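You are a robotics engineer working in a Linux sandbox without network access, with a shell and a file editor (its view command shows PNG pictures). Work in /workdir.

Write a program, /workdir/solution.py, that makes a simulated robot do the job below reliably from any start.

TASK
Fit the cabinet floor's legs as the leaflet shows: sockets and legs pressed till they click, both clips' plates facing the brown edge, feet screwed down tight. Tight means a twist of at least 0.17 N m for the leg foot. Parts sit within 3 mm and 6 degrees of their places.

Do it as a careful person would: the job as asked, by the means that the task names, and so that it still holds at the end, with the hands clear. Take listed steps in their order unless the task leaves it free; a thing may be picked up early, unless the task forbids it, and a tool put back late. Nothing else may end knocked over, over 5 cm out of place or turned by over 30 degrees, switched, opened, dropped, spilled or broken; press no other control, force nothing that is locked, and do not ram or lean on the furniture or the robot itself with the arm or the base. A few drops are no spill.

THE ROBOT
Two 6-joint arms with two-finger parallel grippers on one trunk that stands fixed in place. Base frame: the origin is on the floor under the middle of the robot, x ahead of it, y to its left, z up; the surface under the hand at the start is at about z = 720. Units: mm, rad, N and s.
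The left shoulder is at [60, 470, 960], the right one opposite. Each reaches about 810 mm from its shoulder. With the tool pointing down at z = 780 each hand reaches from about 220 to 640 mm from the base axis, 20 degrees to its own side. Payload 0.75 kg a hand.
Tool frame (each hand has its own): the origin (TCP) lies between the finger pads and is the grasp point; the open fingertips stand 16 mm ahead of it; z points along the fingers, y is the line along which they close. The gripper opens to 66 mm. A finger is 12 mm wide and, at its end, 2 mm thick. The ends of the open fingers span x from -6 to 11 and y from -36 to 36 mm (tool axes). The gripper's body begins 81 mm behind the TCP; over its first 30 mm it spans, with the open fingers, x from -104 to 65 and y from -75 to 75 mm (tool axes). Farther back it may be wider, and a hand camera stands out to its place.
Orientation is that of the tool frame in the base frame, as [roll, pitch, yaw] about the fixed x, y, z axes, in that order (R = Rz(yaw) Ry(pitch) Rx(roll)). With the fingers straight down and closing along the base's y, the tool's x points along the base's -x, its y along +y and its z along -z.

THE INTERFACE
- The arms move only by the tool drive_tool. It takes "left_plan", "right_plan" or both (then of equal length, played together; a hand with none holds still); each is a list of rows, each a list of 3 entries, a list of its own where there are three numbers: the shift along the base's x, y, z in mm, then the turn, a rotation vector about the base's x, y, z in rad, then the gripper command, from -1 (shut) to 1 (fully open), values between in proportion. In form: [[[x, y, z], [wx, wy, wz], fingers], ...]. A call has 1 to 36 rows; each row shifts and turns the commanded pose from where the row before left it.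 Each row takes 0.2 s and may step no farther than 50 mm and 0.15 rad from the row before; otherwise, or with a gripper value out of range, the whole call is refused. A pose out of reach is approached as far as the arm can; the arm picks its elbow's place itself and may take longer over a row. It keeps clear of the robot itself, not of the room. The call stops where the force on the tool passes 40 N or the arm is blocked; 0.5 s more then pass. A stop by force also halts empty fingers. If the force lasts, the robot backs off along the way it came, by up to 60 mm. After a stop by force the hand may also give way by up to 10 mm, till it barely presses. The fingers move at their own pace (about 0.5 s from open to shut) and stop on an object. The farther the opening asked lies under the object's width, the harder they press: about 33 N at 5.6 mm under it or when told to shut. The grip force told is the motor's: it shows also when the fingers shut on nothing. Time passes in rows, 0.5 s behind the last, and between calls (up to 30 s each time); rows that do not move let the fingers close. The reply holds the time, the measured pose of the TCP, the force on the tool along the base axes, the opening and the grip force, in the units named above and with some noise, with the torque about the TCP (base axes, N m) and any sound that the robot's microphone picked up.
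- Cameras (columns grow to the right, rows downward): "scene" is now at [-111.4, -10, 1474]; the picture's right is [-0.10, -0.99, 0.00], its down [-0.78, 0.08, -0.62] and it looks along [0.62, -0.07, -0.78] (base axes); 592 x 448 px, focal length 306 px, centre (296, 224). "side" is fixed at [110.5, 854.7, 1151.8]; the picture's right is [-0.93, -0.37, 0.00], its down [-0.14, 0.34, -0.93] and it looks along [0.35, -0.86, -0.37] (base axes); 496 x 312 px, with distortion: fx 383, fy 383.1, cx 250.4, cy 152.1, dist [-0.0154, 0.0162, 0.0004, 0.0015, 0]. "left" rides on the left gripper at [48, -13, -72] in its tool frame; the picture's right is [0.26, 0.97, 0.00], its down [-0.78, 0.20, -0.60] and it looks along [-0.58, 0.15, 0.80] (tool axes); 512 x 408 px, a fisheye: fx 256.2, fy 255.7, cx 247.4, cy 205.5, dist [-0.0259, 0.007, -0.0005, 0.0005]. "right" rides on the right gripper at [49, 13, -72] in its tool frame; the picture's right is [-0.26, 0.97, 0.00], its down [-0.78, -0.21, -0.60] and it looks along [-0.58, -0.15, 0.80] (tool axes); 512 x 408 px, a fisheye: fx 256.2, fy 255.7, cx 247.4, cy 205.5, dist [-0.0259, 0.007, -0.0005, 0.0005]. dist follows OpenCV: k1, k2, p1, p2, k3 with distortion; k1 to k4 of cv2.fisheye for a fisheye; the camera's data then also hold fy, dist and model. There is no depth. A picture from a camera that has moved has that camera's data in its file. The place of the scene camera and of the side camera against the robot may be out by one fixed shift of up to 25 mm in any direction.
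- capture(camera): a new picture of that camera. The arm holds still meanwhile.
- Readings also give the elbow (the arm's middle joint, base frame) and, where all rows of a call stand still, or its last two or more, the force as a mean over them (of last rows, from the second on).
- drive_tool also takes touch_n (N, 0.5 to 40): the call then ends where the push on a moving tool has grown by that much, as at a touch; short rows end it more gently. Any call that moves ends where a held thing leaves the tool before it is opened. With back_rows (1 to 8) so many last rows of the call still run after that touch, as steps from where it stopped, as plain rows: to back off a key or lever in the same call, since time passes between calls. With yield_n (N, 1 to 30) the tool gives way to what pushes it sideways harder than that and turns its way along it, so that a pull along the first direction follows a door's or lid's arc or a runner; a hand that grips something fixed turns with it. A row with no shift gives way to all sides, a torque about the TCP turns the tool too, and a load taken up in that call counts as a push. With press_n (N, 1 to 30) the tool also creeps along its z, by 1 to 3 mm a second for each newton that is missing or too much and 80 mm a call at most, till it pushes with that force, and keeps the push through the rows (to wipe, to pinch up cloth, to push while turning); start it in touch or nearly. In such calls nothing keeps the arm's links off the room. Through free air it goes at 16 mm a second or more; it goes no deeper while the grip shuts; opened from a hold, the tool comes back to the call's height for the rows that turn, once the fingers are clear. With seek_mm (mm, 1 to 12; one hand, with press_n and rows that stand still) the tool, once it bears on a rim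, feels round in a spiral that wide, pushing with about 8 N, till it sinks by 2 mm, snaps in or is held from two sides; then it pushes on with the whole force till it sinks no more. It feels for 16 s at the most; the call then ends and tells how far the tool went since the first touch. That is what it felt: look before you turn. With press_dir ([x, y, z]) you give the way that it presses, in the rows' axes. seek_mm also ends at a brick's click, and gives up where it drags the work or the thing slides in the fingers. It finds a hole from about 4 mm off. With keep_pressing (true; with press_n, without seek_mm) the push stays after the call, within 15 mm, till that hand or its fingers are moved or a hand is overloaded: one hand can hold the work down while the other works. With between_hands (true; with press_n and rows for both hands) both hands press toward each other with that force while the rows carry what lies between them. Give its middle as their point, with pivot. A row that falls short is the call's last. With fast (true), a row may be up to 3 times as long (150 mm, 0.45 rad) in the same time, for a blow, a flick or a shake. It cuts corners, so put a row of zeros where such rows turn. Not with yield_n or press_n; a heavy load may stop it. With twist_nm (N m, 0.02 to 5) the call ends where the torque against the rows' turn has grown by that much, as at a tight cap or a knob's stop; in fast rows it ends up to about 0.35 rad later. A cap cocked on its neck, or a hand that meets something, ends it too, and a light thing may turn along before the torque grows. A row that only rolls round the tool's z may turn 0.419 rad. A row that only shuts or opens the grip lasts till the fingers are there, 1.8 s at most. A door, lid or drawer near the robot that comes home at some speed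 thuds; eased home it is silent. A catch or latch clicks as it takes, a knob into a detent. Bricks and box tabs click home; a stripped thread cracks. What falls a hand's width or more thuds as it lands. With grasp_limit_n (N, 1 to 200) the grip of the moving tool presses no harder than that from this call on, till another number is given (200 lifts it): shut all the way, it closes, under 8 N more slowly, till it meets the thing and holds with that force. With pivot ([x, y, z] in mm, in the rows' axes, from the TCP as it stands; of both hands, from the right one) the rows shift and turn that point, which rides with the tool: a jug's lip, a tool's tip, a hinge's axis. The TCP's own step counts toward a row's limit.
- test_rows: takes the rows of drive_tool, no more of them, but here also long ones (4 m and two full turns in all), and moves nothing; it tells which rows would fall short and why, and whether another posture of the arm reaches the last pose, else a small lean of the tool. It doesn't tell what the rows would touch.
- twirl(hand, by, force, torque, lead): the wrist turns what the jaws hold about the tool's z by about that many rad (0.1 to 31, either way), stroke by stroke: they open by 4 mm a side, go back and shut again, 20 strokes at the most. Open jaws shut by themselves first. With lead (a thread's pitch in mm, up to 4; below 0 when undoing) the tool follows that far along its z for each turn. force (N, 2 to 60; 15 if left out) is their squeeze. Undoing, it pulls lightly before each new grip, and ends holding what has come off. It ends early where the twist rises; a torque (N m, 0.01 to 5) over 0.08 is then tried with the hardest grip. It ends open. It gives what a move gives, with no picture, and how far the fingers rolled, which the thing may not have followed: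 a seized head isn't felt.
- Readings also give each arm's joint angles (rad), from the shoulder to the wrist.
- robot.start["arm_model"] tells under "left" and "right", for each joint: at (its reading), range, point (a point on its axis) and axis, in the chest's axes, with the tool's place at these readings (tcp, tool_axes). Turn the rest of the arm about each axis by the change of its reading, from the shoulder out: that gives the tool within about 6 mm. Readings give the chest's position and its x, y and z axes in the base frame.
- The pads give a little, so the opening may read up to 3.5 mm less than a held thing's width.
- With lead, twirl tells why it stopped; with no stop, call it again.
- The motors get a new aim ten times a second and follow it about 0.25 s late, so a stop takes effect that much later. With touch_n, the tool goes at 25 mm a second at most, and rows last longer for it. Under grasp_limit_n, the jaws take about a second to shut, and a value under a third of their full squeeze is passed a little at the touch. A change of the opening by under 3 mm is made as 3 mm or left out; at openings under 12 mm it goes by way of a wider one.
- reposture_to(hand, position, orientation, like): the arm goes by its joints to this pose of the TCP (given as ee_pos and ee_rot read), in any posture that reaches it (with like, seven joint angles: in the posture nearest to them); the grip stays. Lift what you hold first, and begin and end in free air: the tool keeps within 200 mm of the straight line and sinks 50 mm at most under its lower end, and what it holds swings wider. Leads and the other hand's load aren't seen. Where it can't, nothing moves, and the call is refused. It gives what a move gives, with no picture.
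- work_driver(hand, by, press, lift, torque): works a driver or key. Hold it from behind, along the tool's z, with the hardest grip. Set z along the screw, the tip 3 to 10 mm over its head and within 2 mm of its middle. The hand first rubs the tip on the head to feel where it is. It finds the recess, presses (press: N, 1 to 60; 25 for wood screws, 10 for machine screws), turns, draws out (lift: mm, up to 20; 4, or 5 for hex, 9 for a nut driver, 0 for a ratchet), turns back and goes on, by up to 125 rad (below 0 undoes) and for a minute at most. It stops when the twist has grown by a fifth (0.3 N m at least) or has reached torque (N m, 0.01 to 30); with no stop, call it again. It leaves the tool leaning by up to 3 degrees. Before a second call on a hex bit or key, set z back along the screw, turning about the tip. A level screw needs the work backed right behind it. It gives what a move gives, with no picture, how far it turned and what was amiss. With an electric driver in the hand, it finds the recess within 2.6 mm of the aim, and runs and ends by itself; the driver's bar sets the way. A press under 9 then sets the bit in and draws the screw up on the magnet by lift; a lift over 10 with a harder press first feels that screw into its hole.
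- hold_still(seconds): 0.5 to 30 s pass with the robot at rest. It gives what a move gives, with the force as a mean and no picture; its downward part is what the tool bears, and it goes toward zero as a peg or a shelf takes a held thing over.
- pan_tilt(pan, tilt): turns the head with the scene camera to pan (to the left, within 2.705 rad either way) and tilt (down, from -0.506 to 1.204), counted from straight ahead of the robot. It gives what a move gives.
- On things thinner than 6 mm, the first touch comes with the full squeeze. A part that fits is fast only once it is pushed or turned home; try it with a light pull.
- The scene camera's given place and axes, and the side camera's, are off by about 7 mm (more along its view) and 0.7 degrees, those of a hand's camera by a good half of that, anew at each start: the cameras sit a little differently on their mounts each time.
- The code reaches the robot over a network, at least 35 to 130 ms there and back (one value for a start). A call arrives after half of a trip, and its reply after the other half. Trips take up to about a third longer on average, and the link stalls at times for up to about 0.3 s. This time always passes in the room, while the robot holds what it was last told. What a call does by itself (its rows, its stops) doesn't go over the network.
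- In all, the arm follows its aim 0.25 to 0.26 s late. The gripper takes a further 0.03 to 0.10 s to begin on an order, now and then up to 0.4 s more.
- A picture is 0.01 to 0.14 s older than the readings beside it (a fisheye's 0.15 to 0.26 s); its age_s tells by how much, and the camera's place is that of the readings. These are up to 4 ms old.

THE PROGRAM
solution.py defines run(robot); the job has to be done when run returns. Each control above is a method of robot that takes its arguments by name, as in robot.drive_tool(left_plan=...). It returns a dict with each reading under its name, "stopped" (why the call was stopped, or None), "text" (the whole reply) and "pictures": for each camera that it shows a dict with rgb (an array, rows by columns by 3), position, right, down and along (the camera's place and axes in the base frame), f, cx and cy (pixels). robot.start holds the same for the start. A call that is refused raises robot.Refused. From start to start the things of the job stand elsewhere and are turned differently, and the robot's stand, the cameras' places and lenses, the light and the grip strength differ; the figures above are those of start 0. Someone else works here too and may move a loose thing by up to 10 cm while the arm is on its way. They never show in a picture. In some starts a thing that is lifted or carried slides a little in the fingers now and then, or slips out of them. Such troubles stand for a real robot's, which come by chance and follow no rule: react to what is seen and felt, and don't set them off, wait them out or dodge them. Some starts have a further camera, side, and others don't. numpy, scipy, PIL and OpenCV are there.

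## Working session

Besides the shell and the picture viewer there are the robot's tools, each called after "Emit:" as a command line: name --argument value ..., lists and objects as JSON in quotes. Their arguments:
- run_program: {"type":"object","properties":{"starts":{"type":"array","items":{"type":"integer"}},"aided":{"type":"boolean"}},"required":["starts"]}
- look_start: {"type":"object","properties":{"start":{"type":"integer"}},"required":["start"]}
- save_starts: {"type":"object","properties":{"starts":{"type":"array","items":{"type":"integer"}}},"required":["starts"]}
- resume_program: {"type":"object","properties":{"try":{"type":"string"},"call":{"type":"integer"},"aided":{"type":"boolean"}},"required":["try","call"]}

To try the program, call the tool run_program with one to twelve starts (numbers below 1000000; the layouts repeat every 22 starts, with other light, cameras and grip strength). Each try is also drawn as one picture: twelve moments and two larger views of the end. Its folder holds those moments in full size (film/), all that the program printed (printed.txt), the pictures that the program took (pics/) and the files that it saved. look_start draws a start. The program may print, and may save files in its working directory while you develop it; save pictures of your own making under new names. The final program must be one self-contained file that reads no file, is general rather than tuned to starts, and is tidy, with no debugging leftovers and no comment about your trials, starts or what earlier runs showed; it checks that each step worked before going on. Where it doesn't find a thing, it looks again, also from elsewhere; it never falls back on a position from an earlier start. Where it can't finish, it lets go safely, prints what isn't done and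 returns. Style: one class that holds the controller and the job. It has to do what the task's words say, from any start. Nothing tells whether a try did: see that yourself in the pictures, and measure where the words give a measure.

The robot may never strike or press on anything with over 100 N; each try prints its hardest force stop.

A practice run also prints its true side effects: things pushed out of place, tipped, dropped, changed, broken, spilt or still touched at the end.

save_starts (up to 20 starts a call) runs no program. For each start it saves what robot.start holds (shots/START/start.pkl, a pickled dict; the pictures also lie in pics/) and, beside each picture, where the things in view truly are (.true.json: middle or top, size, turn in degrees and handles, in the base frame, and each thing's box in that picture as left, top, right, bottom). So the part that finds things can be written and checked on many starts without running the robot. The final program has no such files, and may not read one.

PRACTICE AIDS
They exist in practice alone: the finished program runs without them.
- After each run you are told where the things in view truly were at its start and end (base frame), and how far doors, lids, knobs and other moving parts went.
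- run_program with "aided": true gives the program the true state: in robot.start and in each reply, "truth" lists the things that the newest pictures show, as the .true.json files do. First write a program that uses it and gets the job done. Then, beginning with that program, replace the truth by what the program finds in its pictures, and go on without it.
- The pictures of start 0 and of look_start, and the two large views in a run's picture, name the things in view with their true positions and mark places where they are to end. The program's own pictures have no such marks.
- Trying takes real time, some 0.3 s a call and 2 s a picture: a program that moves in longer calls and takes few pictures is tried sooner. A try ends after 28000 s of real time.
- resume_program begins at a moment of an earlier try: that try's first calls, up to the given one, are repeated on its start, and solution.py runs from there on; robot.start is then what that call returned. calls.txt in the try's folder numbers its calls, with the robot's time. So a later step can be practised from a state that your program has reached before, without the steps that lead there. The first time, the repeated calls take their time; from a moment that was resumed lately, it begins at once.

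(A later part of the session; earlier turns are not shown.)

```bash
cd /workdir && cat src/e_stock.py src/f_plan.py
```

```text
    # ------------------------------------------------------------ keeping track of the loose parts

    def take_stock(self, arm):
        """Takes a picture and brings the list of loose parts up to date with it."""
        view = self.look(arm)
        sheet = apply(self.leaflet.local, corners_of(self.leaflet.solid.low * [1, 1, 0], self.leaflet.solid.high))
        hide(view, apply(self.floor, np.r_[sheet, sheet * [1, 1, 0] + TABLE_LEVEL * Z]))
        for place in self.places:
            if place.filled:
                hide(view, apply(self.floor @ place.local, place.kind.skin[::3] * 1.15))
        maps = colour_maps(view, self.floor, np.median(arm.whites, 0))
        found = find_parts(view, self.floor, maps, {place.kind.name for place in self.places if not place.filled})
        self.loose = [part for part in self.loose if not is_gone(view, self.floor, maps, part)
                      or any(norm(part.T[:3, 3] - new.T[:3, 3]) < 25 for new in found)]
        for new in found:
            part = min(self.loose, key=lambda old: norm(old.T[:2, 3] - new.T[:2, 3]), default=None)
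            if part is None or norm(part.T[:2, 3] - new.T[:2, 3]) > 28:
                part = altered(new)
                self.loose.append(part)
            self.merge(part, new)
            if part.kind is LEG and new.kind is LEG and new.quality > 0.9:
                self.note_open_end(part, bore_evidence(view, new.T) * np.sign(new.T[:3, 2] @ part.T[:3, 2]))
        return view

    def merge(self, part, new):
        """Takes a new sight of a part over if it is the better one, keeping what is known of the way round it lies."""
        T = new.T
        if new.kind is CLIP and T[2, 2] < 0 or new.kind is LEG and T[:3, 2] @ part.T[:3, 2] < 0:
            T = T @ FLIP
        same = (new.kind is part.kind and norm(T[:3, 3] - part.T[:3, 3]) < 15
                and angle_between(T[:3, 2], part.T[:3, 2]) < 42 * DEG)
        if same and new.kind is not CLIP and (part.known or new.kind is not SOCKET):
            T = pose(T[:3, 3], swing(part.T[:3, 2], T[:3, 2]) @ part.T[:3, :3])
        if new.quality >= part.quality:
            part.kind, part.T, part.quality, part.known = new.kind, T, new.quality, part.known * same

    def note_open_end(self, leg, evidence):
        leg.known += evidence
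        if leg.known < 0:
            leg.T, leg.known = leg.T @ FLIP, -leg.known

    def look_at(self, target, distance, headings, leans=(0, -15, 15, 30, 45), along=None):
        """Takes stock from a view of a point, with the hand that is better placed for it."""
        for arm in sorted(self.arms, key=lambda arm: norm(arm.shoulder - target)):
            goal = self.vantage(arm, target, distance, np.array(headings), np.array(leans) * DEG, along)
            if goal is not None:
                self.park(self.other(arm))
                arm.grip = FULL_OPENING
                self.travel(arm, goal)
                return self.take_stock(arm)
        return None

    def examine(self, part, attempt):
        """Looks closely at a part, at a leg along its length, and from another side at each attempt."""
        if part.kind is LEG and abs(part.T[2, 2]) < 0.7:
            headings = heading_of(part.T[:, 2]) + attempt * np.pi + np.array(FINE_ROUND) * DEG
            self.look_at(part.T[:3, 3], 170, headings, (25, 35, 15), part.T[:3, 2])
        else:
            self.look_at(part.T[:3, 3], 180, (0, 1.2, -1.2)[attempt % 3] + np.array([0, 30, -30, 60, -60, 90, -90]) * DEG)

    def clear_doubts(self):
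        """Looks again at whatever was seen only poorly, and forgets it if it doesn't show."""
        for attempt in range(2):
            for part in list(self.loose):
                if part.quality < WELL_SEEN and self.is_loose(part):
                    self.examine(part, attempt)
        self.loose = [part for part in self.loose if part.quality > 0.7]

    def is_loose(self, part):
        return any(part is other for other in self.loose)

    def shortfall(self, kinds=KINDS):
        return sum(max(sum(place.kind is kind and not place.filled for place in self.places)
                       - sum(part.kind is kind for part in self.loose), 0) for kind in kinds)

    def search(self, kinds=KINDS, thorough=False):
        """Looks for missing parts: first where they were last seen, then over the whole table from two sets of views."""
        nearby = [(np.r_[point[:2], FLOOR_Z - 10], heading) for heading in (0, -1.2, 1.2) for point in self.last_seen]
        tours = [[(apply(self.floor, [x, y * side, -20]), heading * side * DEG) for side in (1, -1) for x, y, heading in spots]
                 for spots in SURVEYS]
        self.last_seen = []
        for tour in [nearby] + tours:
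            for target, heading in tour:
                if not thorough and not self.shortfall(kinds):
                    self.clear_doubts()
                    if not self.shortfall(kinds):
                        return
                self.look_at(target, 280, heading + np.array([0, 15, -15, 30, -30, 50, -50]) * DEG)
            if tour:
                self.clear_doubts()
                thorough = False

    # ------------------------------------------------------------ planning

    def effort(self, arm, T, rise):
        """The cost of working at tool poses, from which the hand must also be able to back away and to rise."""
        backed, raised = T @ pose(-STAND_OFF * Z), shifted(T, rise * Z)
        lean, slant = np.arccos(np.clip(-T[..., 2, 2], -1, 1)), np.abs(T[..., 2, 1])
        cost = self.strain(arm, T) + (self.strain(arm, backed) + self.strain(arm, raised)) / 2
        return np.where((lean < 72 * DEG) & (slant < 0.72), cost + (lean / (55 * DEG)) ** 4 + (slant / 0.4) ** 2 + 3 * (slant > 0.55), np.inf)

    def tightness(self, obstacles, poses, width):
        """The cost of going in along the fingers to each of some tool poses, and the opening to do it with."""
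        costs, openings = [], np.minimum(width + np.array([18, 11]), FULL_OPENING)
        for opening, surcharge in zip(openings, (0, 0.5)):
            room = np.min([self.room(obstacles, poses @ pose(-back * Z), opening) for back in (0, 14, 32, STAND_OFF)], 0)
            costs.append(np.where(room > -1.5, surcharge + 0.1 * np.maximum(4 - room, 0) ** 2, np.inf))
        return np.min(costs, 0), openings[np.argmin(costs, 0)]

    def holds(self, arm, part, wanted):
        """The holds that an arm can take on a loose part, of those wanted, or the one that it has on the part it holds."""
        if part is arm.held:
            return Record(T=inverse(part.T)[None], width=[part.width], firm=[part.firm], cost=np.zeros(1), opening=[0])
        grasps, obstacles = part.kind.grasps, self.obstacles(without=part)
        poses = part.T @ grasps.T
        cost, opening = np.where(wanted, grasps.cost + self.effort(arm, poses, 40), np.inf), np.zeros(len(poses))
        for miss in part.misses:
            cost += 3 * ((norm(poses[:, :3, 3] - miss[:3, 3]) < 20) & ((poses * miss)[:, :3, :3].sum((1, 2)) > 2.85))
        for width in set(grasps.width[np.isfinite(cost)]):
            chosen = np.isfinite(cost) & (grasps.width == width)
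            surcharge, opening[chosen] = self.tightness(obstacles, poses[chosen], width)
            cost[chosen] += surcharge
        keep = np.isfinite(cost)
        return Record(T=grasps.T[keep], width=grasps.width[keep], firm=grasps.firm[keep], cost=cost[keep], opening=opening[keep])

    def routes(self, arm, part, holds, goals, costs, limit=150):
        """Yields ways to bring a part to a goal, cheapest first. goals and costs have a row a goal and a column a hold."""
        obstacles, costs = self.obstacles(without=part), costs + holds.cost
        order = np.argsort(costs, axis=None)[:min(np.isfinite(costs).sum(), limit)]
        queue = [(costs.flat[k], k, False) for k in order]
        while queue:
            cost, k, checked = heapq.heappop(queue)
            row, column = np.unravel_index(k, costs.shape)
            if checked:
                yield Record(cost=cost, arm=arm, part=part, grasp=holds.T[column], width=holds.width[column],
                             firm=holds.firm[column], opening=holds.opening[column], goal=goals[row, column], row=row)
                continue
            cost += self.tightness(obstacles, (goals[row, column] @ holds.T[column])[None], holds.width[column])[0][0]
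            if np.isfinite(cost):
                heapq.heappush(queue, (cost, k, True))

    def fitting_costs(self, place, grasps, any_spin=False):
        """The poses in which a part fits a place, and the cost of setting it there with each of some grasps."""
        kind = place.kind
        goals = np.array([self.floor @ place.local @ spun(spin * DEG) for spin in (FINE_ROUND if any_spin else kind.fits)])
        goals = np.repeat(goals[:, None], len(grasps), 1)
        return goals, self.effort(place.arm, goals @ grasps, kind.entry + 15)

    def plan_fitting(self, part, place):
        """The best way to take a part straight to its place, or None."""
        middle, any_spin = apply(self.floor, place.local[:3, 3]), part.kind is SOCKET and not part.known
        if any(other is not part and norm(other.T[:2, 3] - middle[:2]) < 45 for other in self.loose):
            return None
        if part.kind is LEG and part.known < SURE and part.looks >= 2:
            return None
        grasps = part.kind.grasps
        holds = self.holds(place.arm, part, grasps.firm & np.isfinite(self.fitting_costs(place, grasps.T, any_spin)[1].min(0)))
        if not any(holds.firm):
            return None
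        goals, costs = self.fitting_costs(place, holds.T, any_spin)
        if any_spin:
            costs = costs + 2 * np.isinf(costs).mean(0) + 0.3 * np.isin(FINE_ROUND, SOCKET.fits, invert=True)[:, None]
        return next(self.routes(place.arm, part, holds, goals, costs), None)

    def plan_put(self, arm, part, place):
        """The best way to lay a part on the floor so that it can then be fitted, or at least lies better; or None."""
        kind, holds = part.kind, self.holds(arm, part, True)
        if not len(holds.T):
            return None
        others = [other.T[:2, 3] for other in self.loose if other is not part]
        others += [apply(self.floor, other.local[:3, 3])[:2] for other in self.places if other.filled]
        spots = [spot for spot in apply(self.floor, SPARE_SPOTS) if all(norm(spot[:2] - other) > 80 for other in others)]
        tilt_now = angle_between((self.tool(arm) @ part.T if part is arm.held else part.T)[:3, 2], Z)
        level = np.array([spun(np.pi / 2 - heading_of(T[:, 1])) for T in holds.T])
        best = None
        for put, rest in kind.puts:
            any_spin = kind is SOCKET and (put > 0 or not part.known)
            onward = kind.grasps.cost + self.fitting_costs(place, kind.grasps.T, any_spin)[1].min(0)
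            usable = np.isfinite(onward) & kind.grasps.firm
            bases = np.array([pose(spot) @ spun(heading * DEG) for spot in spots for heading in FINE_ROUND]).reshape(-1, 4, 4)
            lying = bases @ resting(kind.skin, turn(rest * DEG * Y))
            onward = (self.effort(place.arm, lying[:, None] @ kind.grasps.T[usable], 40) + onward[usable]).min(1, initial=np.inf)
            onward = np.minimum(onward, 15 + rest / 20 if rest * DEG < tilt_now - 25 * DEG else np.inf)
            lying, bases, onward = (values[np.isfinite(onward)] for values in (lying, bases, onward))
            spins = [level, level @ spun(np.pi)] if put else [level * 0 + np.eye(4)]
            goals = np.concatenate([(bases @ resting(kind.skin, turn(put * DEG * Y)))[:, None] @ spin for spin in spins])
            costs = self.effort(arm, goals @ holds.T, 40) + np.tile(onward, len(spins))[:, None] + (put - rest) / 30
            tried = set()
            for route in self.routes(arm, part, holds, goals, costs, 400):
                row = route.row % len(bases)
                if best and route.cost >= best.cost or len(tried) >= 8:
                    break
                if row not in tried and (onward[row] >= 15 or self.could_fit(part, lying[row], not any_spin, place)):
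                    best = route
                tried.add(row)
        return best

    def could_fit(self, part, T, known, place):
        """Whether a part could be taken straight to its place if it lay at T."""
        loose, moved = self.loose, loose_part(part.kind, T, 1, known)
        self.loose = [other for other in loose if other is not part]
        route = self.plan_fitting(moved, place)
        self.loose = loose
        return route is not None

    def plan_next(self, place):
        """The best loose part for a place and the way to take it: straight there, or else by way of the floor."""
        parts = [part for part in self.loose if part.kind is place.kind]
        routes = [route for route in (self.plan_fitting(part, place) for part in parts) if route]
        if not routes or min(route.cost for route in routes) > 9:
            routes += filter(None, (self.plan_put(arm, part, place) for part in parts for arm in self.arms))
        return min(routes, key=lambda route: route.cost, default=None)
```

```bash
cd /workdir && cat src/c_parts.py
```

```text
# ---------------------------------------------------------------- the parts and the bench

PAD = np.array([3., 0, 7])
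ALL_ROUND, HALF_ROUND, FINE_ROUND = range(0, 360, 30), range(0, 180, 15), range(0, 360, 15)


def grasp(height, spin, lean, pad=PAD):
    """The tool's pose in a part's frame, with a point of the pads at a height on the part's axis."""
    axes = pointing(spin, lean)
    return pose(height * Z - axes @ pad, axes)


def resting(skin, axes):
    """The pose in which a part with these axes touches a level surface at the origin."""
    return pose(-(skin @ axes[2]).min() * Z, axes)


def grip(width, height, leans, spins=FINE_ROUND, aside=0., firm=True):
    """A spot by which the fingers can take a part. One that isn't firm serves only to move the part, not to fit it."""
    return [(pose(aside * X) @ grasp(height, spin * DEG, lean * DEG), width, lean, firm)
            for lean in sorted({*leans, *(-lean for lean in leans)}) for spin in spins]


def part_kind(name, solids, rests, grips, easy_lean, tint=(1, 0, 0), **traits):
    """A kind of part; angles are in degrees.

    rests: how it can lie, as a tilt, a spin about its own axis and the headings to try.
    easy_lean: up to what angle with its axis the tool holds it well.
    puts: tilts at which it can be let go on the floor, each with the tilt at which it then comes to rest.
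    fits: the spins at which it fits its place. seat: how high its middle then is above the floor.
    entry: how much higher than that it first meets what it goes into.
    """
    skin = edge_points(solids, 1e3 * Y, 7)[0]
    lies = [[spun(heading * DEG) @ resting(skin, turn(tilt * DEG * Y) @ turn(spin * DEG * Z)) for heading in headings]
            for tilt, spin, headings in rests]
    T, width, lean, firm = map(np.array, zip(*grips))
    grasps = Record(T=T, width=width, firm=firm, cost=0.4 * (lean < 0) + (lean / easy_lean) ** 2 + 2 * ~firm)
    return Record(name=name, solids=solids, skin=skin, lies=lies, grasps=grasps, tint=tint, outline=outline, spacing=2.5,
                  **traits)


SOCKET = part_kind(
    'socket', [tube(28, -7, -3), tube(21, -4, 17, bore=17.5), tube(4.4, -17.3, -6, at=(0, PEG_OFFSET)),
               tube(4.4, -17.3, -6, at=(0, -PEG_OFFSET))],
    rests=[(0, 0, [0]), (24, 0, ALL_ROUND), (36, 0, ALL_ROUND), (109, 0, ALL_ROUND), (180, 0, [0])],
    grips=grip(42, 9, range(0, 71, 10)) + grip(56, -5, range(90, 161, 10)), easy_lean=60,
    puts=[(0, 0), (30, 30), (105, 109)], fits=(0, 180), seat=6.7, entry=10.6)
LEG = part_kind(
    'leg', [tube(15.9, -37.4, 37.4)], tint=(1.6, 0, -0.8), rests=[(90, 0, HALF_ROUND), (0, 0, [0])],
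    grips=grip(32, 18, range(0, 71, 5)) + grip(32, 0, range(60, 121, 10)) + grip(32, -18, range(125, 151, 10))
    + grip(32, 29, range(45, 106, 15), firm=False) + grip(32, -29, range(75, 136, 15), firm=False), easy_lean=200,
    puts=[(90, 90)], fits=FINE_ROUND, seat=42.7, entry=18.4)
CLIP = part_kind(
    'clip', [tube(20.6, -7, 7, bore=16.6, gap=45 * DEG), block([-28.1, -19.8, -6.3], [-25.1, 19.8, 6.3]),
             block([-25.2, -4.9, -6.5], [-18, 4.9, 6.5])], tint=(-0.4, 0, 1.2),
    rests=[(0, 0, FINE_ROUND), (90, 0, HALF_ROUND), (90, 180, HALF_ROUND), (90, 90, ALL_ROUND)],
    grips=grip(41, 5, range(0, 71, 10), (-15, 0, 15, 165, 180, 195))
    + grip(41, 5, range(0, 41, 10), (-30, 30, 150, 210), firm=False)
    + grip(39.6, 4, (0, 10, 20, 30, 36, 42, 48), (-12, 0, 12, 168, 180, 192), aside=-26.6, firm=False)
    + grip(14, 5, range(0, 41, 10), (78, 90, 102, 258, 270, 282), aside=-21.5, firm=False), easy_lean=35,
    puts=[(0, 0), (25, 0)], fits=(0,), seat=31.7, entry=55.4)
FOOT = part_kind(
    'foot', [tube(25.1, 3.6, 14.8), tube(9.8, -14.9, 5)],
    rests=[(0, 0, [0]), (50, 0, ALL_ROUND), (90, 0, ALL_ROUND), (180, 0, [0])],
    grips=grip(50, 8, range(0, 91, 10)) + grip(50, 2.5, range(120, 146, 5)), easy_lean=90,
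    puts=[(0, 0), (50, 50), (70, 50), (76, 50)], fits=FINE_ROUND, seat=81, entry=14)
KINDS = (SOCKET, LEG, CLIP, FOOT)
PLATE = pose([-26.6, 0, 0])


def close_up(kind):
    """A part's shape for close pictures, in which a leg may be lighter or darker than what lies behind it."""
    return altered(kind, tint=(0, 0, 0)) if kind is LEG else kind


TABLE_LEVEL, BOARD_LEVEL = -30., -18.
TABLE_LOW, TABLE_HIGH = np.array([-203., -578]), np.array([330., 578])
BENCH = ([block([-400, -900, -80], [600, 900, TABLE_LEVEL]), block([-165, -440, -40], [155, 440, BOARD_LEVEL]),
          block([-FLOOR_HALF[0] - BROWN_EDGE, -FLOOR_HALF[1], -30], [*FLOOR_HALF, 0])]
         + [tube(19, -30, 0, at=(x, y)) for x in (80.25, -89.75) for y in (405, -405)]
         + [block([x - 6, y - 22.5, -30], [x + 6, y + 22.5, -6]) for x in (95.5, 64.5, -75, -106) for y in (255, -255)])
TRUNK = [block([-200, -700, 400], [170, 700, 885])]
LEAFLET = Record(solids=[block([0, -210, -0.2], [297, 210, 0])], outline=outline, tint=WHITE_TINT, spacing=10)


# ---------------------------------------------------------------- clearances

HAND_BOXES = (((-20, -75, -105), (25, 75, -81), (2, 9, 2)), ((44, -28, -92), (65, 28, -72), (2, 4, 2)),
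              ((-108, -22, -143), (-62, 22, -101), (3, 3, 2)), ((-60, -30, -140), (25, 30, -105), (3, 3, 2)),
              ((-35, -35, -235), (35, 35, -165), (2, 2, 2)))
HAND_SPACE = [block(np.subtract(low, 14), np.add(high, 14))
              for low, high, *_ in HAND_BOXES + (((-20, -60, -81), (25, 60, 10)), ((-35, -35, -165), (35, 35, -140)))]


def hand_points(opening):
    """Points on the hand in the tool's frame, and the room that each of them needs."""
    fingers = []
    for depth in (0, 4, 9, 15, 23, 32, 43, 56, 70, 85):
        front = 8.9 + 0.2 * depth if depth < 36 else 25
        thick = 2.1 + 0.44 * depth if depth < 36 else 34
        fingers += [(x, side * (opening / 2 + y), 15.5 - depth) for side in (1, -1) for y in (0, thick)
                    for x in (-0.9 - 0.37 * depth, 3, front)]
    body = [np.array(low) + np.subtract(high, low) * index / np.subtract(counts, 1)
            for low, high, counts in HAND_BOXES for index in np.ndindex(*counts)]
    points = np.array(fingers + body)
    return points, np.interp(-points[:, 2], [-15, 10, 70], [0, 2, 8])


def solid_set(bodies):
    """Bodies, each a list of solids with a pose, laid out for distance queries."""
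    rows = [(apply(T, s.centre + (s.low + s.high) / 2 * Z), T[:3, :3], [s.radius, s.radius, (s.high - s.low) / 2], True)
            if s.radius else (apply(T, (s.low + s.high) / 2), T[:3, :3], (s.high - s.low) / 2, False)
            for solids, T in bodies for s in solids]
    return Record(**{key: np.array(column) for key, column in zip(('middle', 'axes', 'half', 'round'), zip(*rows))})


def distances(solids, points):
    """How far each point lies outside the nearest solid."""
    middle = points.mean(0)
    near = norm(solids.middle - middle) < norm(solids.half) + norm(points - middle).max() + 40
    local = np.abs((points - solids.middle[near, None]) @ solids.axes[near])
    is_round = solids.round[near]
    local[is_round, :, 0] = norm(local[is_round, :, :2])
    local[is_round, :, 1] = 0
    beyond = local - solids.half[near, None]
    return (norm(np.maximum(beyond, 0)) + np.minimum(beyond.max(-1), 0)).min(0)



# ---------------------------------------------------------------- finding loose parts

CELL, MAP_LEVEL = 2.5, -5.
MAP = np.stack(np.meshgrid(np.arange(-330, 450, CELL), np.arange(-700, 700, CELL), [MAP_LEVEL], indexing='ij'), -1)[:, :, 0]
SKY = [turn(k * 2.4 * Z) @ turn(np.arcsin(np.sqrt((k + 0.5) / 14)) * Y) @ Z for k in range(12)]


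def corners_of(low, high):
    return np.array([np.where(corner, high, low) for corner in np.ndindex(2, 2, 2)], float)


def support_level(point):
    """The height of the panel, board or table at a point in the floor's frame."""
    return max(s.high[2] for s in BENCH[:3] if s is BENCH[0] or (np.abs(point - (s.low + s.high) / 2) < (s.high - s.low) / 2)[:2].all())


def colour_maps(view, floor, white):
    """Maps of the bench from above, for grey and for orange: 1 on a part, -1 beside it and 0 where it isn't seen."""
    tone = np.log(view.rgb + 8) - white
    warmth, redness, light = tone[..., 0] - tone[..., 2], tone[..., 0] - tone[..., 1], view.rgb[..., 1]
    grey = (0.13 - warmth) / 0.05
    off_panel = altered(view, clear=np.ones_like(view.clear))
    hide(off_panel, apply(floor, corners_of(BENCH[2].low - 6, BENCH[2].high + [6, 6, 0])))
    panel = off_panel.clear == 0
    if (panel & (grey > 0) & (view.clear > 0)).sum() > 200:
        shade = light / np.percentile(light[panel & (grey > 0) & (view.clear > 0)], 80)
        on_white = np.maximum((0.47 - shade) / 0.06, np.minimum((-0.055 - warmth) / 0.025, (0.88 - shade) / 0.05))
        grey = np.where(panel, np.minimum(grey, on_white), grey)
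    pixels = project(view, apply(floor, MAP))
    return [sample(np.clip(image, -1, 1).astype(np.float32), pixels) * is_clear(view, pixels)
            for image in (grey, np.minimum(redness - 0.33, warmth - 0.55) / 0.06)]


def silhouette(kind, T, eye, window):
    """Which cells of a window of the map a part covers, seen from the eye; all in the floor's frame."""
    rays = unit(MAP[window] - eye)
    hits = first_hit(kind.solids, apply(inverse(T), eye), rays.reshape(-1, 3) @ T[:3, :3])
    return np.isfinite(hits).reshape(rays.shape[:2]).astype(np.float32)


def match(colours, kind, T, eye, cell, search):
    """Slides a part's silhouette over the map. Returns how well it matches at best, and its pose there."""
    window, wider = (tuple(slice(c - half, c + half + 1) for c in cell) for half in (25, 25 + search))
    inside = silhouette(kind, T, eye, window)
    border = cv2.dilate(inside, np.ones((5, 5))) - inside
    scores = (cv2.matchTemplate(colours[wider], inside, cv2.TM_CCORR)
              - cv2.matchTemplate(np.maximum(colours[wider], 0), border, cv2.TM_CCORR)) / (inside.sum() + 1)
    shift = np.array(np.unravel_index(scores.argmax(), scores.shape)) - search
    return scores.max(), shifted(T, [*shift * CELL, 0])


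def shading_error(view, kind, T):
    """How far a part's picture differs from the shading that light from above would give it."""
    eye = apply(inverse(T), view.T[:3, 3])
    sideways = unit(np.cross(eye, [0.36, 0.48, 0.8]))
    rays = unit((np.argwhere(np.ones((33, 33))) - 16) * 2.6 @ [sideways, np.cross(sideways, unit(eye))] - eye)
    depths = first_hit(kind.solids, eye, rays)
    inner = cv2.erode(np.isfinite(depths).reshape(33, 33).astype(np.uint8), np.ones((2, 2))).ravel() > 0
    points = eye + rays[inner] * (depths[inner, None] - 0.3)
    pixels = project(view, apply(T, points))
    points, pixels = points[is_clear(view, pixels)], pixels[is_clear(view, pixels)]
    if len(points) < 20:
        return 1.
    lit = np.mean([np.isinf(first_hit(kind.solids, points, np.tile(way @ T[:3, :3], (len(points), 1)))) for way in SKY], 0)
    misfit = np.log(sample(view.rgb, pixels)[:, 2] + 10) - 0.6 * np.log(lit + 0.12)
    return np.abs(misfit - np.median(misfit)).mean()


def loose_part(kind, T, quality, known=0., merit=0.):
    """quality tells how well the part was seen, known how sure its spin or the way round it lies is."""
    return Record(kind=kind, T=T, quality=quality, known=known, merit=merit, misses=[], looks=0)


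def appraise(view, floor, colours, cell, kind, start, level):
    """Fits a part to the picture from a rough pose on the bench and judges how well it explains what is seen."""
    eye = apply(inverse(floor), view.T[:3, 3])
    scale = view.focal[0] / norm(start[:3, 3] - eye)
    spread = [8, 8, 4, *[(12 if kind is CLIP or kind is LEG else 7) * DEG] * 3]
    fit = fit_pose([view], kind, floor @ start, spread, np.maximum(np.array([7, 5, 3, 2, 1]) * scale, 2))
    T = inverse(floor) @ fit.T
    cover = match(colours, kind, T, eye, cell, 1)[0]
    if cover < 0.4 or fit.score < 0.3:
        return None
    height = T[2, 3] + (kind.skin @ T[2, :3]).min() - level
    tilt = angle_between(T[:3, 2], Z)
    oddness = min(abs(tilt - angle_between(lies[0][:3, 2], Z)) for lies in kind.lies) if kind is FOOT else 0
    merit = cover + fit.score + fit.agrees.sum() / 330 - (height / 25) ** 2 - (oddness / (35 * DEG)) ** 2
    if kind is LEG and abs(T[2, 2]) > 0.7:
        merit -= 0.5
    if kind is not CLIP:
        merit -= 2.5 * shading_error(view, kind, fit.T)
    shown = is_clear(view, project(view, apply(fit.T, kind.skin * 1.1))).mean()
    return loose_part(kind, fit.T, (merit + 0.3 * min(scale, 1.5)) * shown ** 3, merit=merit)


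def recognise(view, floor, colours, kinds, cell):
    """The kind and pose of part that best explain the picture around a cell of the map, or None."""
    eye, spot = apply(inverse(floor), view.T[:3, 3]), MAP[cell]

    def on_sight_line(z):
        return eye + (spot - eye) * (z - eye[2]) / (spot[2] - eye[2])

    def best_of(starts):
        parts = [appraise(view, floor, colours, cell, kind, T, level) for kind, T in starts]
        return max(filter(None, parts), key=lambda part: part.merit, default=None)

    level, guesses = support_level(on_sight_line(support_level(spot) + 15)), []
    for kind in kinds:
        for lies in kind.lies:
            tries = [match(colours, kind, pose(on_sight_line(level + T[2, 3]), T[:3, :3]), eye, cell, 9) for T in lies]
            guesses += [(cover, kind, T) for cover, T in sorted(tries, key=lambda found: -found[0])[:3]]
    guesses.sort(key=lambda guess: -guess[0])
    part = best_of((kind, T) for cover, kind, T in guesses[:12] if cover > max(0.25, guesses[0][0] - 0.35))
    if part is None or part.quality < 0.7:
        return part
    sways = [np.r_[0, 0, 0, axis * 15 * DEG] for axis in (0 * X, X, -X, Y, -Y)]
    return best_of((part.kind, nudged(inverse(floor) @ part.T, sway)) for sway in sways) or part


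def find_parts(view, floor, maps, wanted):
    """The loose parts of the wanted kinds that a picture shows."""
    eye, parts = apply(inverse(floor), view.T[:3, 3]), []
    below = (eye + (MAP - eye) * (TABLE_LEVEL + 15 - eye[2]) / (MAP_LEVEL - eye[2]))[..., :2]
    in_range = ((norm(MAP - eye) < min(430, 2.3 * (eye[2] - MAP_LEVEL))) & (np.abs(MAP[..., :2] - [60, 0]) < [290, 600]).all(-1)
                & (below > TABLE_LOW - 10).all(-1) & (below < TABLE_HIGH + 10).all(-1))
    for colours, kinds, least in zip(maps, ((SOCKET, LEG, FOOT), (CLIP,)), (0.45, 0.12)):
        colours, open_cells = colours.copy(), in_range.astype(np.uint8)
        kinds = [kind for kind in kinds if kind.name in wanted]
        for _ in range(14 if kinds else 0):
            density = cv2.GaussianBlur(np.maximum(colours, 0), (0, 0), 5) * open_cells
            cell = np.unravel_index(density.argmax(), density.shape)
            if density[cell] < least:
                break
            part = recognise(view, floor, colours, kinds, cell)
            cv2.circle(open_cells, (int(cell[1]), int(cell[0])), 6 if part else 13, 0, -1)
            if part:
                window = tuple(slice(c - 34, c + 35) for c in cell)
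                covered = cv2.dilate(silhouette(part.kind, inverse(floor) @ part.T, eye, window), np.ones((3, 3)))
                colours[window] *= 1 - covered
                where = apply(inverse(floor), part.T[:3, 3])[:2]
                if (all(norm(part.T[:3, 3] - other.T[:3, 3]) > 25 for other in parts)
                        and (where > TABLE_LOW - 5).all() and (where < TABLE_HIGH + 5).all()):
                    parts.append(part)
    return parts


def is_gone(view, floor, maps, part):
    """Whether the picture shows bare bench where a part should be."""
    eye, middle = apply(inverse(floor), [view.T[:3, 3], part.T[:3, 3]])
    if norm(middle - eye) > min(430, 2.5 * (eye[2] - middle[2])):
        return False
    cell = np.round((eye + (middle - eye) * (MAP_LEVEL - eye[2]) / (middle[2] - eye[2]) - MAP[0, 0])[:2] / CELL).astype(int)
    window = tuple(slice(max(c - 25, 0), c + 26) for c in cell)
    inside = silhouette(part.kind, inverse(floor) @ part.T, eye, window)
    return (maps[part.kind is CLIP][window] * inside).sum() < -0.55 * inside.sum()


def bore_evidence(view, T):
    """Positive if the picture shows that a leg's +z end is the open one, negative if it shows the opposite."""
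    eye = apply(inverse(T), view.T[:3, 3])
    end, a = np.sign(eye[2]), np.arange(24) * np.pi / 12
    face = end * LEG.solids[0].high * Z
    facing = unit(eye - face)[2] * end
    middle, rim = (project(view, apply(T, face + radius * np.c_[np.cos(a), np.sin(a), 0 * a])) for radius in (5, 13))
    if facing < 0.3 or not is_clear(view, np.r_[middle, rim]).all():
        return 0.
    middle, rim = (np.median(sample(view.rgb, pixels)[:, 1]) + 5 for pixels in (middle, rim))
    return end * np.clip((0.8 - middle / rim) / 0.2, -1, 1) * min(facing * view.focal[0] / norm(eye - face) / 0.6, 1)


def sight_pegs(view, T):
    """How far a socket seen side on is spun from the pose T, how doubtful that is and whether the pegs show clearly."""
    bare = altered(SOCKET, solids=SOCKET.solids[:2])
    spread = [4, 4, 4, 2 * DEG, 2 * DEG, 2 * DEG]
    body = max((fit_pose([view], bare, shifted(T, T[:3, 2] * along), spread, (12, 8, 5, 3, 2, 2), T) for along in (-4, 0, 4)),
               key=lambda fit: fit.score).T
    covariance = np.diag([0.5] * 3 + [DEG] * 3) ** 2
    covariance[3:, 3:] += np.outer(body[:3, 2], body[:3, 2]) * (10 * DEG) ** 2
    fits = []
    for spin in range(0, 180, 12):
        fit = fit_pose([view], SOCKET, body @ spun(spin * DEG), covariance, (5, 3, 2, 2))
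        on_pegs = (apply(inverse(fit.T), fit.edges.points)[:, 2] < -7.5) & fit.edges.bounding
        fit.merit, fit.spin = (fit.agrees[on_pegs] - 0.4).sum(), wrap(heading_of((inverse(T) @ fit.T)[:, 0]), np.pi)
        fits.append(fit)
    best = max(fits, key=lambda fit: fit.merit)
    rival = max((fit.merit for fit in fits if abs(wrap(fit.spin - best.spin, np.pi)) > 8 * DEG), default=0)
    doubt = np.sqrt(body[:3, 2] @ np.linalg.inv(best.information + np.linalg.inv(covariance))[3:, 3:] @ body[:3, 2])
    return Record(spin=best.spin, doubt=doubt, clear=best.merit > max(rival + 1, 3), merit=best.merit, rival=rival, fit=best)
```

```bash
cd /workdir && cat dev/xtra.py dev/mk.sh dev/wrap.py dev/full.py dev/mock.py tmp/ed.py
```

```text
import sys,functools
VIEWS=[]; REAL=time.time()
def D(v): return np.asarray(v)*[1,1,1,57.3,57.3,57.3]
def pdesc(J,p):
    T=inverse(J.floor)@p.T
    return '%s(%.0f %.0f %.0f t%.0f h%.0f q%.1f k%.1f)'%(p.kind.name,*T[:3,3],angle_between(T[:3,2],Z)/DEG,heading_of(T[:,2] if abs(T[2,2])<.99 else T[:,0])/DEG,getattr(p,'quality',0),p.known)
def rdesc(J,r):
    if r is None: return None
    G=r.grasp; W=r.goal@G
    return '%s cost %.1f %s lean %.0f%s op %.0f -> goal %s tilt %.0f tool head %.0f lean %.0f'%(r.arm.name,r.cost,'held' if r.part is r.arm.held else pdesc(J,r.part),angle_between(G[:3,2],-Z)/DEG,'' if G[2,0]<=1e-6 else 'hi',r.opening,np.round(apply(inverse(J.floor),r.goal[:3,3])),angle_between(r.goal[:3,2],Z)/DEG,heading_of(W[:,1])/DEG-90,angle_between(W[:3,2],-Z)/DEG)
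def flat(o):
    if isinstance(o,Record):
        if any(o is k for k in KINDS): return ('K',o.name)
        return ('R',{k:flat(v) for k,v in vars(o).items()})
    if isinstance(o,list): return [flat(v) for v in o]
    return o
def unflat(o):
    if isinstance(o,tuple) and len(o)==2 and isinstance(o[0],str):
        return [k for k in KINDS if k.name==o[1]][0] if o[0]=='K' else Record(**{k:unflat(v) for k,v in o[1].items()})
    if isinstance(o,list): return [unflat(v) for v in o]
    return o
_fit=fit_pose; LAST=[None]; FITS=[]
def fit_pose(*a,**k): LAST[0]=_fit(*a,**k); FITS.append(LAST[0]); del FITS[:-40]; return LAST[0]
_pegs=sight_pegs
def sight_pegs(view,T):
    p=_pegs(view,T); say('  pegs spin %.1f doubt %.1f merit %.1f rival %.1f score %.2f'%(p.spin/DEG,p.doubt/DEG,p.merit,p.rival,p.fit.score),p.clear,np.round(p.fit.T[:3,3]-T[:3,3],1)); note(('socket',p.fit.T),('prior',T)); return p
def note(*things):
    if VIEWS: VIEWS[-1][6].extend(things)
class Exp(LegFitter):
    depth=0
    def dump(s):
        pickle.dump(dict(floor=s.floor,leaflet=flat(s.leaflet),arms=flat(s.arms),places=[(p.filled,p.done) for p in s.places],loose=flat(s.loose),last_seen=s.last_seen),open('state%d.pkl'%(len(LOG)-1),'wb'))
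        save(); pickle.dump((VIEWS,s.floor),open('views.pkl','wb'))
    def restore(s,d):
        s.floor=d['floor']; s.leaflet=unflat(d['leaflet']); s.loose=[Record(**{'looks':0,**vars(p),'misses':p.misses or []}) for p in unflat(d['loose'])]; s.last_seen=d['last_seen']
        for a,v in zip(s.arms,unflat(d['arms'])): vars(a).update(vars(v))
        for a in s.arms:
            if a.held: a.held=Record(**{'firm':True,'looks':0,'clicked':False,**vars(a.held)})
        for p,f in zip(s.places,d['places']): p.filled,p.done=f
        s.take_in(s.robot.start)
    def look(s,arm):
        v=LegFitter.look(s,arm); f=sys._getframe(1); names=[]
        while f and len(names)<2:
            if f.f_code.co_name not in names: names.append(f.f_code.co_name)
            f=f.f_back
        VIEWS.append((len(LOG)-1,arm.name,v.tool,v.T,arm.opening,'/'.join(names),[])); return v
    def set_up(s):
        if 'STATES' in globals(): s.restore(min(STATES,key=lambda d:sum(norm(a.q-v.q) for a,v in zip(s.arms,unflat(d['arms']))))); return True
        ok=LegFitter.set_up(s); say('setup',ok,s.floor[:3,3],' '.join(pdesc(s,p) for p in s.loose)); return ok
    def advance(s,pl):
        s.dump(); say('== %s %d  real %.0f'%(pl.kind.name,pl.hole,time.time()-REAL),'held' if any(a.held for a in s.arms) else '')
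        try: return LegFitter.advance(s,pl)
        except RuntimeError as e: say('SETBACK',e); raise
    def drive(s,arm,rows,**k):
        o=LegFitter.drive(s,arm,rows,**k)
        if o['stopped'] and 'torque grew' not in o['stopped'] or o.get('heard') not in (None,'snap'): say('  !!',arm.name,o['stopped'],o.get('heard'),arm.force)
        return o
    def take_stock(s,arm):
        old=[(p,p.T,p.kind) for p in s.loose]; v=LegFitter.take_stock(s,arm)
        ch=['-'+pdesc(s,p) for p,T,k in old if not s.is_loose(p)]+['+'+pdesc(s,p) for p in s.loose if not any(p is o[0] for o in old)]+['~'+pdesc(s,p) for p,T,k in old if s.is_loose(p) and (p.kind is not k or norm(p.T[:3,3]-T[:3,3])>6 or abs(p.T[:3,2]@T[:3,2])<.97)]
        note(*[(p.kind.name,p.T) for p in s.loose])
        if ch and hasattr(s,'began'): say('  stock',' '.join(ch))
        return v
    def examine(s,part,attempt): say('  examine',pdesc(s,part),attempt); LegFitter.examine(s,part,attempt); say('  ->',pdesc(s,part))
    def search(s,*a,**k): say('  search'); LegFitter.search(s,*a,**k); say('  searched short',s.shortfall())
    def plan_next(s,pl):
        s.began=1; t=time.time(); r=LegFitter.plan_next(s,pl); say('  next %.1fs'%(time.time()-t),rdesc(s,r)); return r
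    def put_down(s,r): say('  put',rdesc(s,r)); LegFitter.put_down(s,r)
    def pick(s,r):
        T=r.part.T; ok=LegFitter.pick(s,r); say('  pick',ok,'score %.2f'%LAST[0].score,D(difference(r.part.T,T)),r.arm.opening); return ok
    def check_hold(s,arm):
        T=arm.held.T; v=LegFitter.check_hold(s,arm); f=next((f for f in FITS if f.T is arm.held.T),LAST[0])
        say('  hold %.2f'%f.score,D(difference(arm.held.T,T))); note((arm.held.kind.name,v.tool@arm.held.T)); return v
    def locate_floor(s,v):
        F=s.floor; T=LegFitter.locate_floor(s,v); f=LAST[0]; c=v.tool[:3,3]*[1,1,0]+[0,0,750]
        say('  floor %.2f %d'%(f.score,f.count),apply(T@inverse(F),c)-c,rotvec(T@inverse(F))/DEG,'MOVED' if s.floor is not F else ''); note(('floor',T)); return T
    def insert(s,pl,spin):
        W=s.floor@pl.local@spin@inverse(pl.arm.held.T); say('  insert head %.0f lean %.0f strain %.1f'%(heading_of(W[:,1])/DEG-90,angle_between(W[:3,2],-Z)/DEG,s.strain(pl.arm,W)))
        g=LegFitter.insert(s,pl,spin); say('  inserted',None if g is None else '%.1f'%(pl.kind.entry-s.height_over(pl.arm,g))); return g
    def settle(s,arm,goal,within=.8,tries=5):
        n=len(LOG); e=LegFitter.settle(s,arm,goal,within,tries)
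        if within<.8: say('  settle %.1f in %d'%(e,len(LOG)-n))
        return e
    def push(s,arm,goal,force):
        o=LegFitter.push(s,arm,goal,force); d=(s.tool(arm)@arm.held.T-goal@arm.held.T)[:3,3]; say('  push',force,d,'F',arm.force,o.get('heard') or ''); return o
    def inspect(s,pl):
        d=LegFitter.inspect(s,pl); say('  inspect %.2f'%LAST[0].score,None if d is None else D(d)); note((pl.kind.name,LAST[0].T)); return d
    def home_in(s,arm,goal,tip,*a,**k):
        n=len(LOG); LegFitter.home_in(s,arm,goal,tip,*a,**k); say('  home',len(LOG)-n,apply(s.tool(arm),tip)-apply(goal,tip),'%.1f'%(norm(difference(s.tool(arm),goal)[3:])/DEG)); s.homed=goal,tip
    def sink(s,arm,by,rows):
        o=LegFitter.sink(s,arm,by,rows); goal,tip=s.homed; say('  sink',by,apply(s.tool(arm),tip)-apply(goal,tip)+2.5*Z,'F',arm.force); return o
    def orbit(s,arm,axis,hold,a,b,*x,**k):
        o=LegFitter.orbit(s,arm,axis,hold,a,b,*x,**k)
        if 'twist_nm' in k or 'step' in k:
            C=s.tool(arm)@inverse(hold); say('  stroke %.0f of %.0f lean %.0f'%(wrap(a-heading_of((inverse(axis)@C)[:,0])-1.5)/DEG+1.5/DEG,(a-b)/DEG,angle_between(hold[:3,2],-Z)/DEG),C[:3,3]-axis[:3,3],'tilt %.1f'%(angle_between(C[:3,2],axis[:3,2])/DEG),'F',arm.force,'Mz',o[arm.name+'_wrist_torque'][2],'op',arm.opening,'STOP' if o['stopped'] else '')
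        return o
    def sight_foot(s,pl,foot):
        T,h=LegFitter.sight_foot(s,pl,foot); say('  foot height %.1f'%h,'shift',T[:3,3]-foot[:3,3]); note(('foot',T)); return T,h
    def sight_clip(s,pl):
        T,a=LegFitter.sight_clip(s,pl); say('  clip',None if a is None else '%.1f'%(a/DEG),T[:3,3],[ (t['centre'],t['yaw']) for t in s.robot.truth if ('clip' in t['name'] and norm(t['centre']-T[:3,3])<30) or 'floor' in t['name']]); note(('clip',T@spun(a or 0))); return T,a
    def square_clip(s,pl): s.dump(); say('== square',pl.hole,'real %.0f'%(time.time()-REAL)); return LegFitter.square_clip(s,pl)
def run(robot):
    r=Proxy(robot); J=Exp(r)
    try: main(r,J)
    except Exception: traceback.print_exc(); say('CRASH',traceback.format_exc()[-600:])
    finally: J.dump()
#!/bin/bash
# mk.sh experiment.py [state.pkl ...]
cd /workdir
cat src/[a-z]_*.py dev/wrap.py dev/xtra.py dev/$1 > solution.py
shift
if [ -n "$1" ]; then python3 -c "
import sys
print('STATES=[pickle.loads(b) for b in %r]'%[open(f,'rb').read() for f in sys.argv[1:]])" "$@" >> solution.py; fi
python3 -m py_compile solution.py

import pickle,time,traceback
np.set_printoptions(precision=2, suppress=True, linewidth=170)
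def say(*a):
    with open('out.txt','a') as f: print('[%d]'%(len(LOG)-1),*a,file=f)
LOG=[]
def _strip(o):
    o=dict(o)
    if o.get('pictures'): o['pictures']={c:{k:v for k,v in p.items() if k!='rgb'} for c,p in o['pictures'].items()}
    return o
class Proxy:
    def __init__(s,r): s.r=r; s.start=r.start; s.Refused=r.Refused; LOG.append(('start',{},_strip(r.start))); s.truth=r.start.get('truth',[])
    def __getattr__(s,name):
        def f(**kw):
            o=getattr(s.r,name)(**kw); LOG.append((name,kw,_strip(o)))
            if o.get('truth'): s.truth=o['truth']
            return o
        return f
def save(): pickle.dump(LOG,open('log.pkl','wb'))
def true_pose(t):
    return np.array(t['centre'],float)
def near(r,name,p): return min((t for t in r.truth if t['name']==name),key=lambda t:norm(np.array(t['centre'])[:2]-p[:2]))
def brief(t): return '%s %s yaw %g tilt %g z %s'%(t['name'],t['centre'],t['yaw'],t['tilt'],t['foot_top_z'])
def main(r,J):
    J.run()
# kinematic mock: python3 dev/mock.py run state 'code'
import sys,os,pickle
src=open('/workdir/solution.py').read(); os.makedirs('/workdir/tmp/mock',exist_ok=True); os.chdir('/workdir/tmp/mock'); open('out.txt','w').close()
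exec(compile(src,'solution.py','exec'))
run_,n=sys.argv[1],int(sys.argv[2])
L=pickle.load(open(f'/workdir/runs/{run_}/log.pkl','rb'))
STATES=[pickle.load(open(f'/workdir/runs/{run_}/state{n}.pkl','rb'))]
class Mock:
    class Refused(Exception): pass
    def __init__(s):
        last=[o for _,_,o in L[:n+1] if 'left_ee_pos' in o][-1]; s.start={**L[0][2],**last,'pictures':{}}; s.state=dict(s.start); s.pic={c:p for _,_,o in L for c,p in (o.get('pictures') or {}).items()}; s.C={}; s.q={}; s.sh={}; s.turned=0; s.width=48.4
        for h in('left','right'):
            s.sh[h]=np.round(np.add(s.start['arm_model'][h]['point'][1],s.start['chest position']))
            q=s.q[h]=solve(s.sh[h],pose(last[h+'_ee_pos'],Rotation.from_euler('xyz',last[h+'_ee_rot']).as_matrix())); s.C[h]=forward(s.sh[h],q-droop(s.sh[h],q))
    def drive_tool(s,twist_nm=None,grasp_limit_n=None,**plans):
        stop=None
        for k,rows in plans.items():
            h=k[:-5]; assert 1<=len(rows)<=36
            for d,w,g in rows:
                assert norm(d)<=50 and norm(w)<=.15 and -1<=g<=1
                if twist_nm:
                    if s.turned>22.2: stop='torque grew'; s.C[h]=forward(s.sh[h],s.q[h]-droop(s.sh[h],s.q[h])); break
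                    s.turned-=w[2]
                s.C[h]=nudged(s.C[h],np.r_[d,w]); c=solve(s.sh[h],s.C[h]); c=c+droop(s.sh[h],s.q[h]); s.q[h]=np.clip(s.q[h],c-PLAY,c+PLAY)
                s.state[h+'_opening']=(g+1)*33 if g>-1 else s.width
            T=forward(s.sh[h],s.q[h]); s.state[h+'_ee_pos']=T[:3,3].tolist(); s.state[h+'_ee_rot']=Rotation.from_matrix(T[:3,:3]).as_euler('xyz').tolist()
        return {**s.state,'stopped':stop,'heard':'snap'}
    def capture(s,camera): return {**s.state,'pictures':{camera:{**s.pic[camera],'rgb':np.full((408,512,3),90,np.uint8)}}}
M=Mock(); r=Proxy(M); J=Exp(r); J.set_up(); P=J.places
exec(open(sys.argv[3]).read() if sys.argv[3].endswith(".py") else sys.argv[3]); print(open('out.txt').read())
def sub(p,a,b,n=1):
    p='/workdir/'+p; s=open(p).read(); assert s.count(a)>=1,(p,a); assert n==0 or s.count(a)==n,(p,a,s.count(a)); open(p,'w').write(s.replace(a,b))
```

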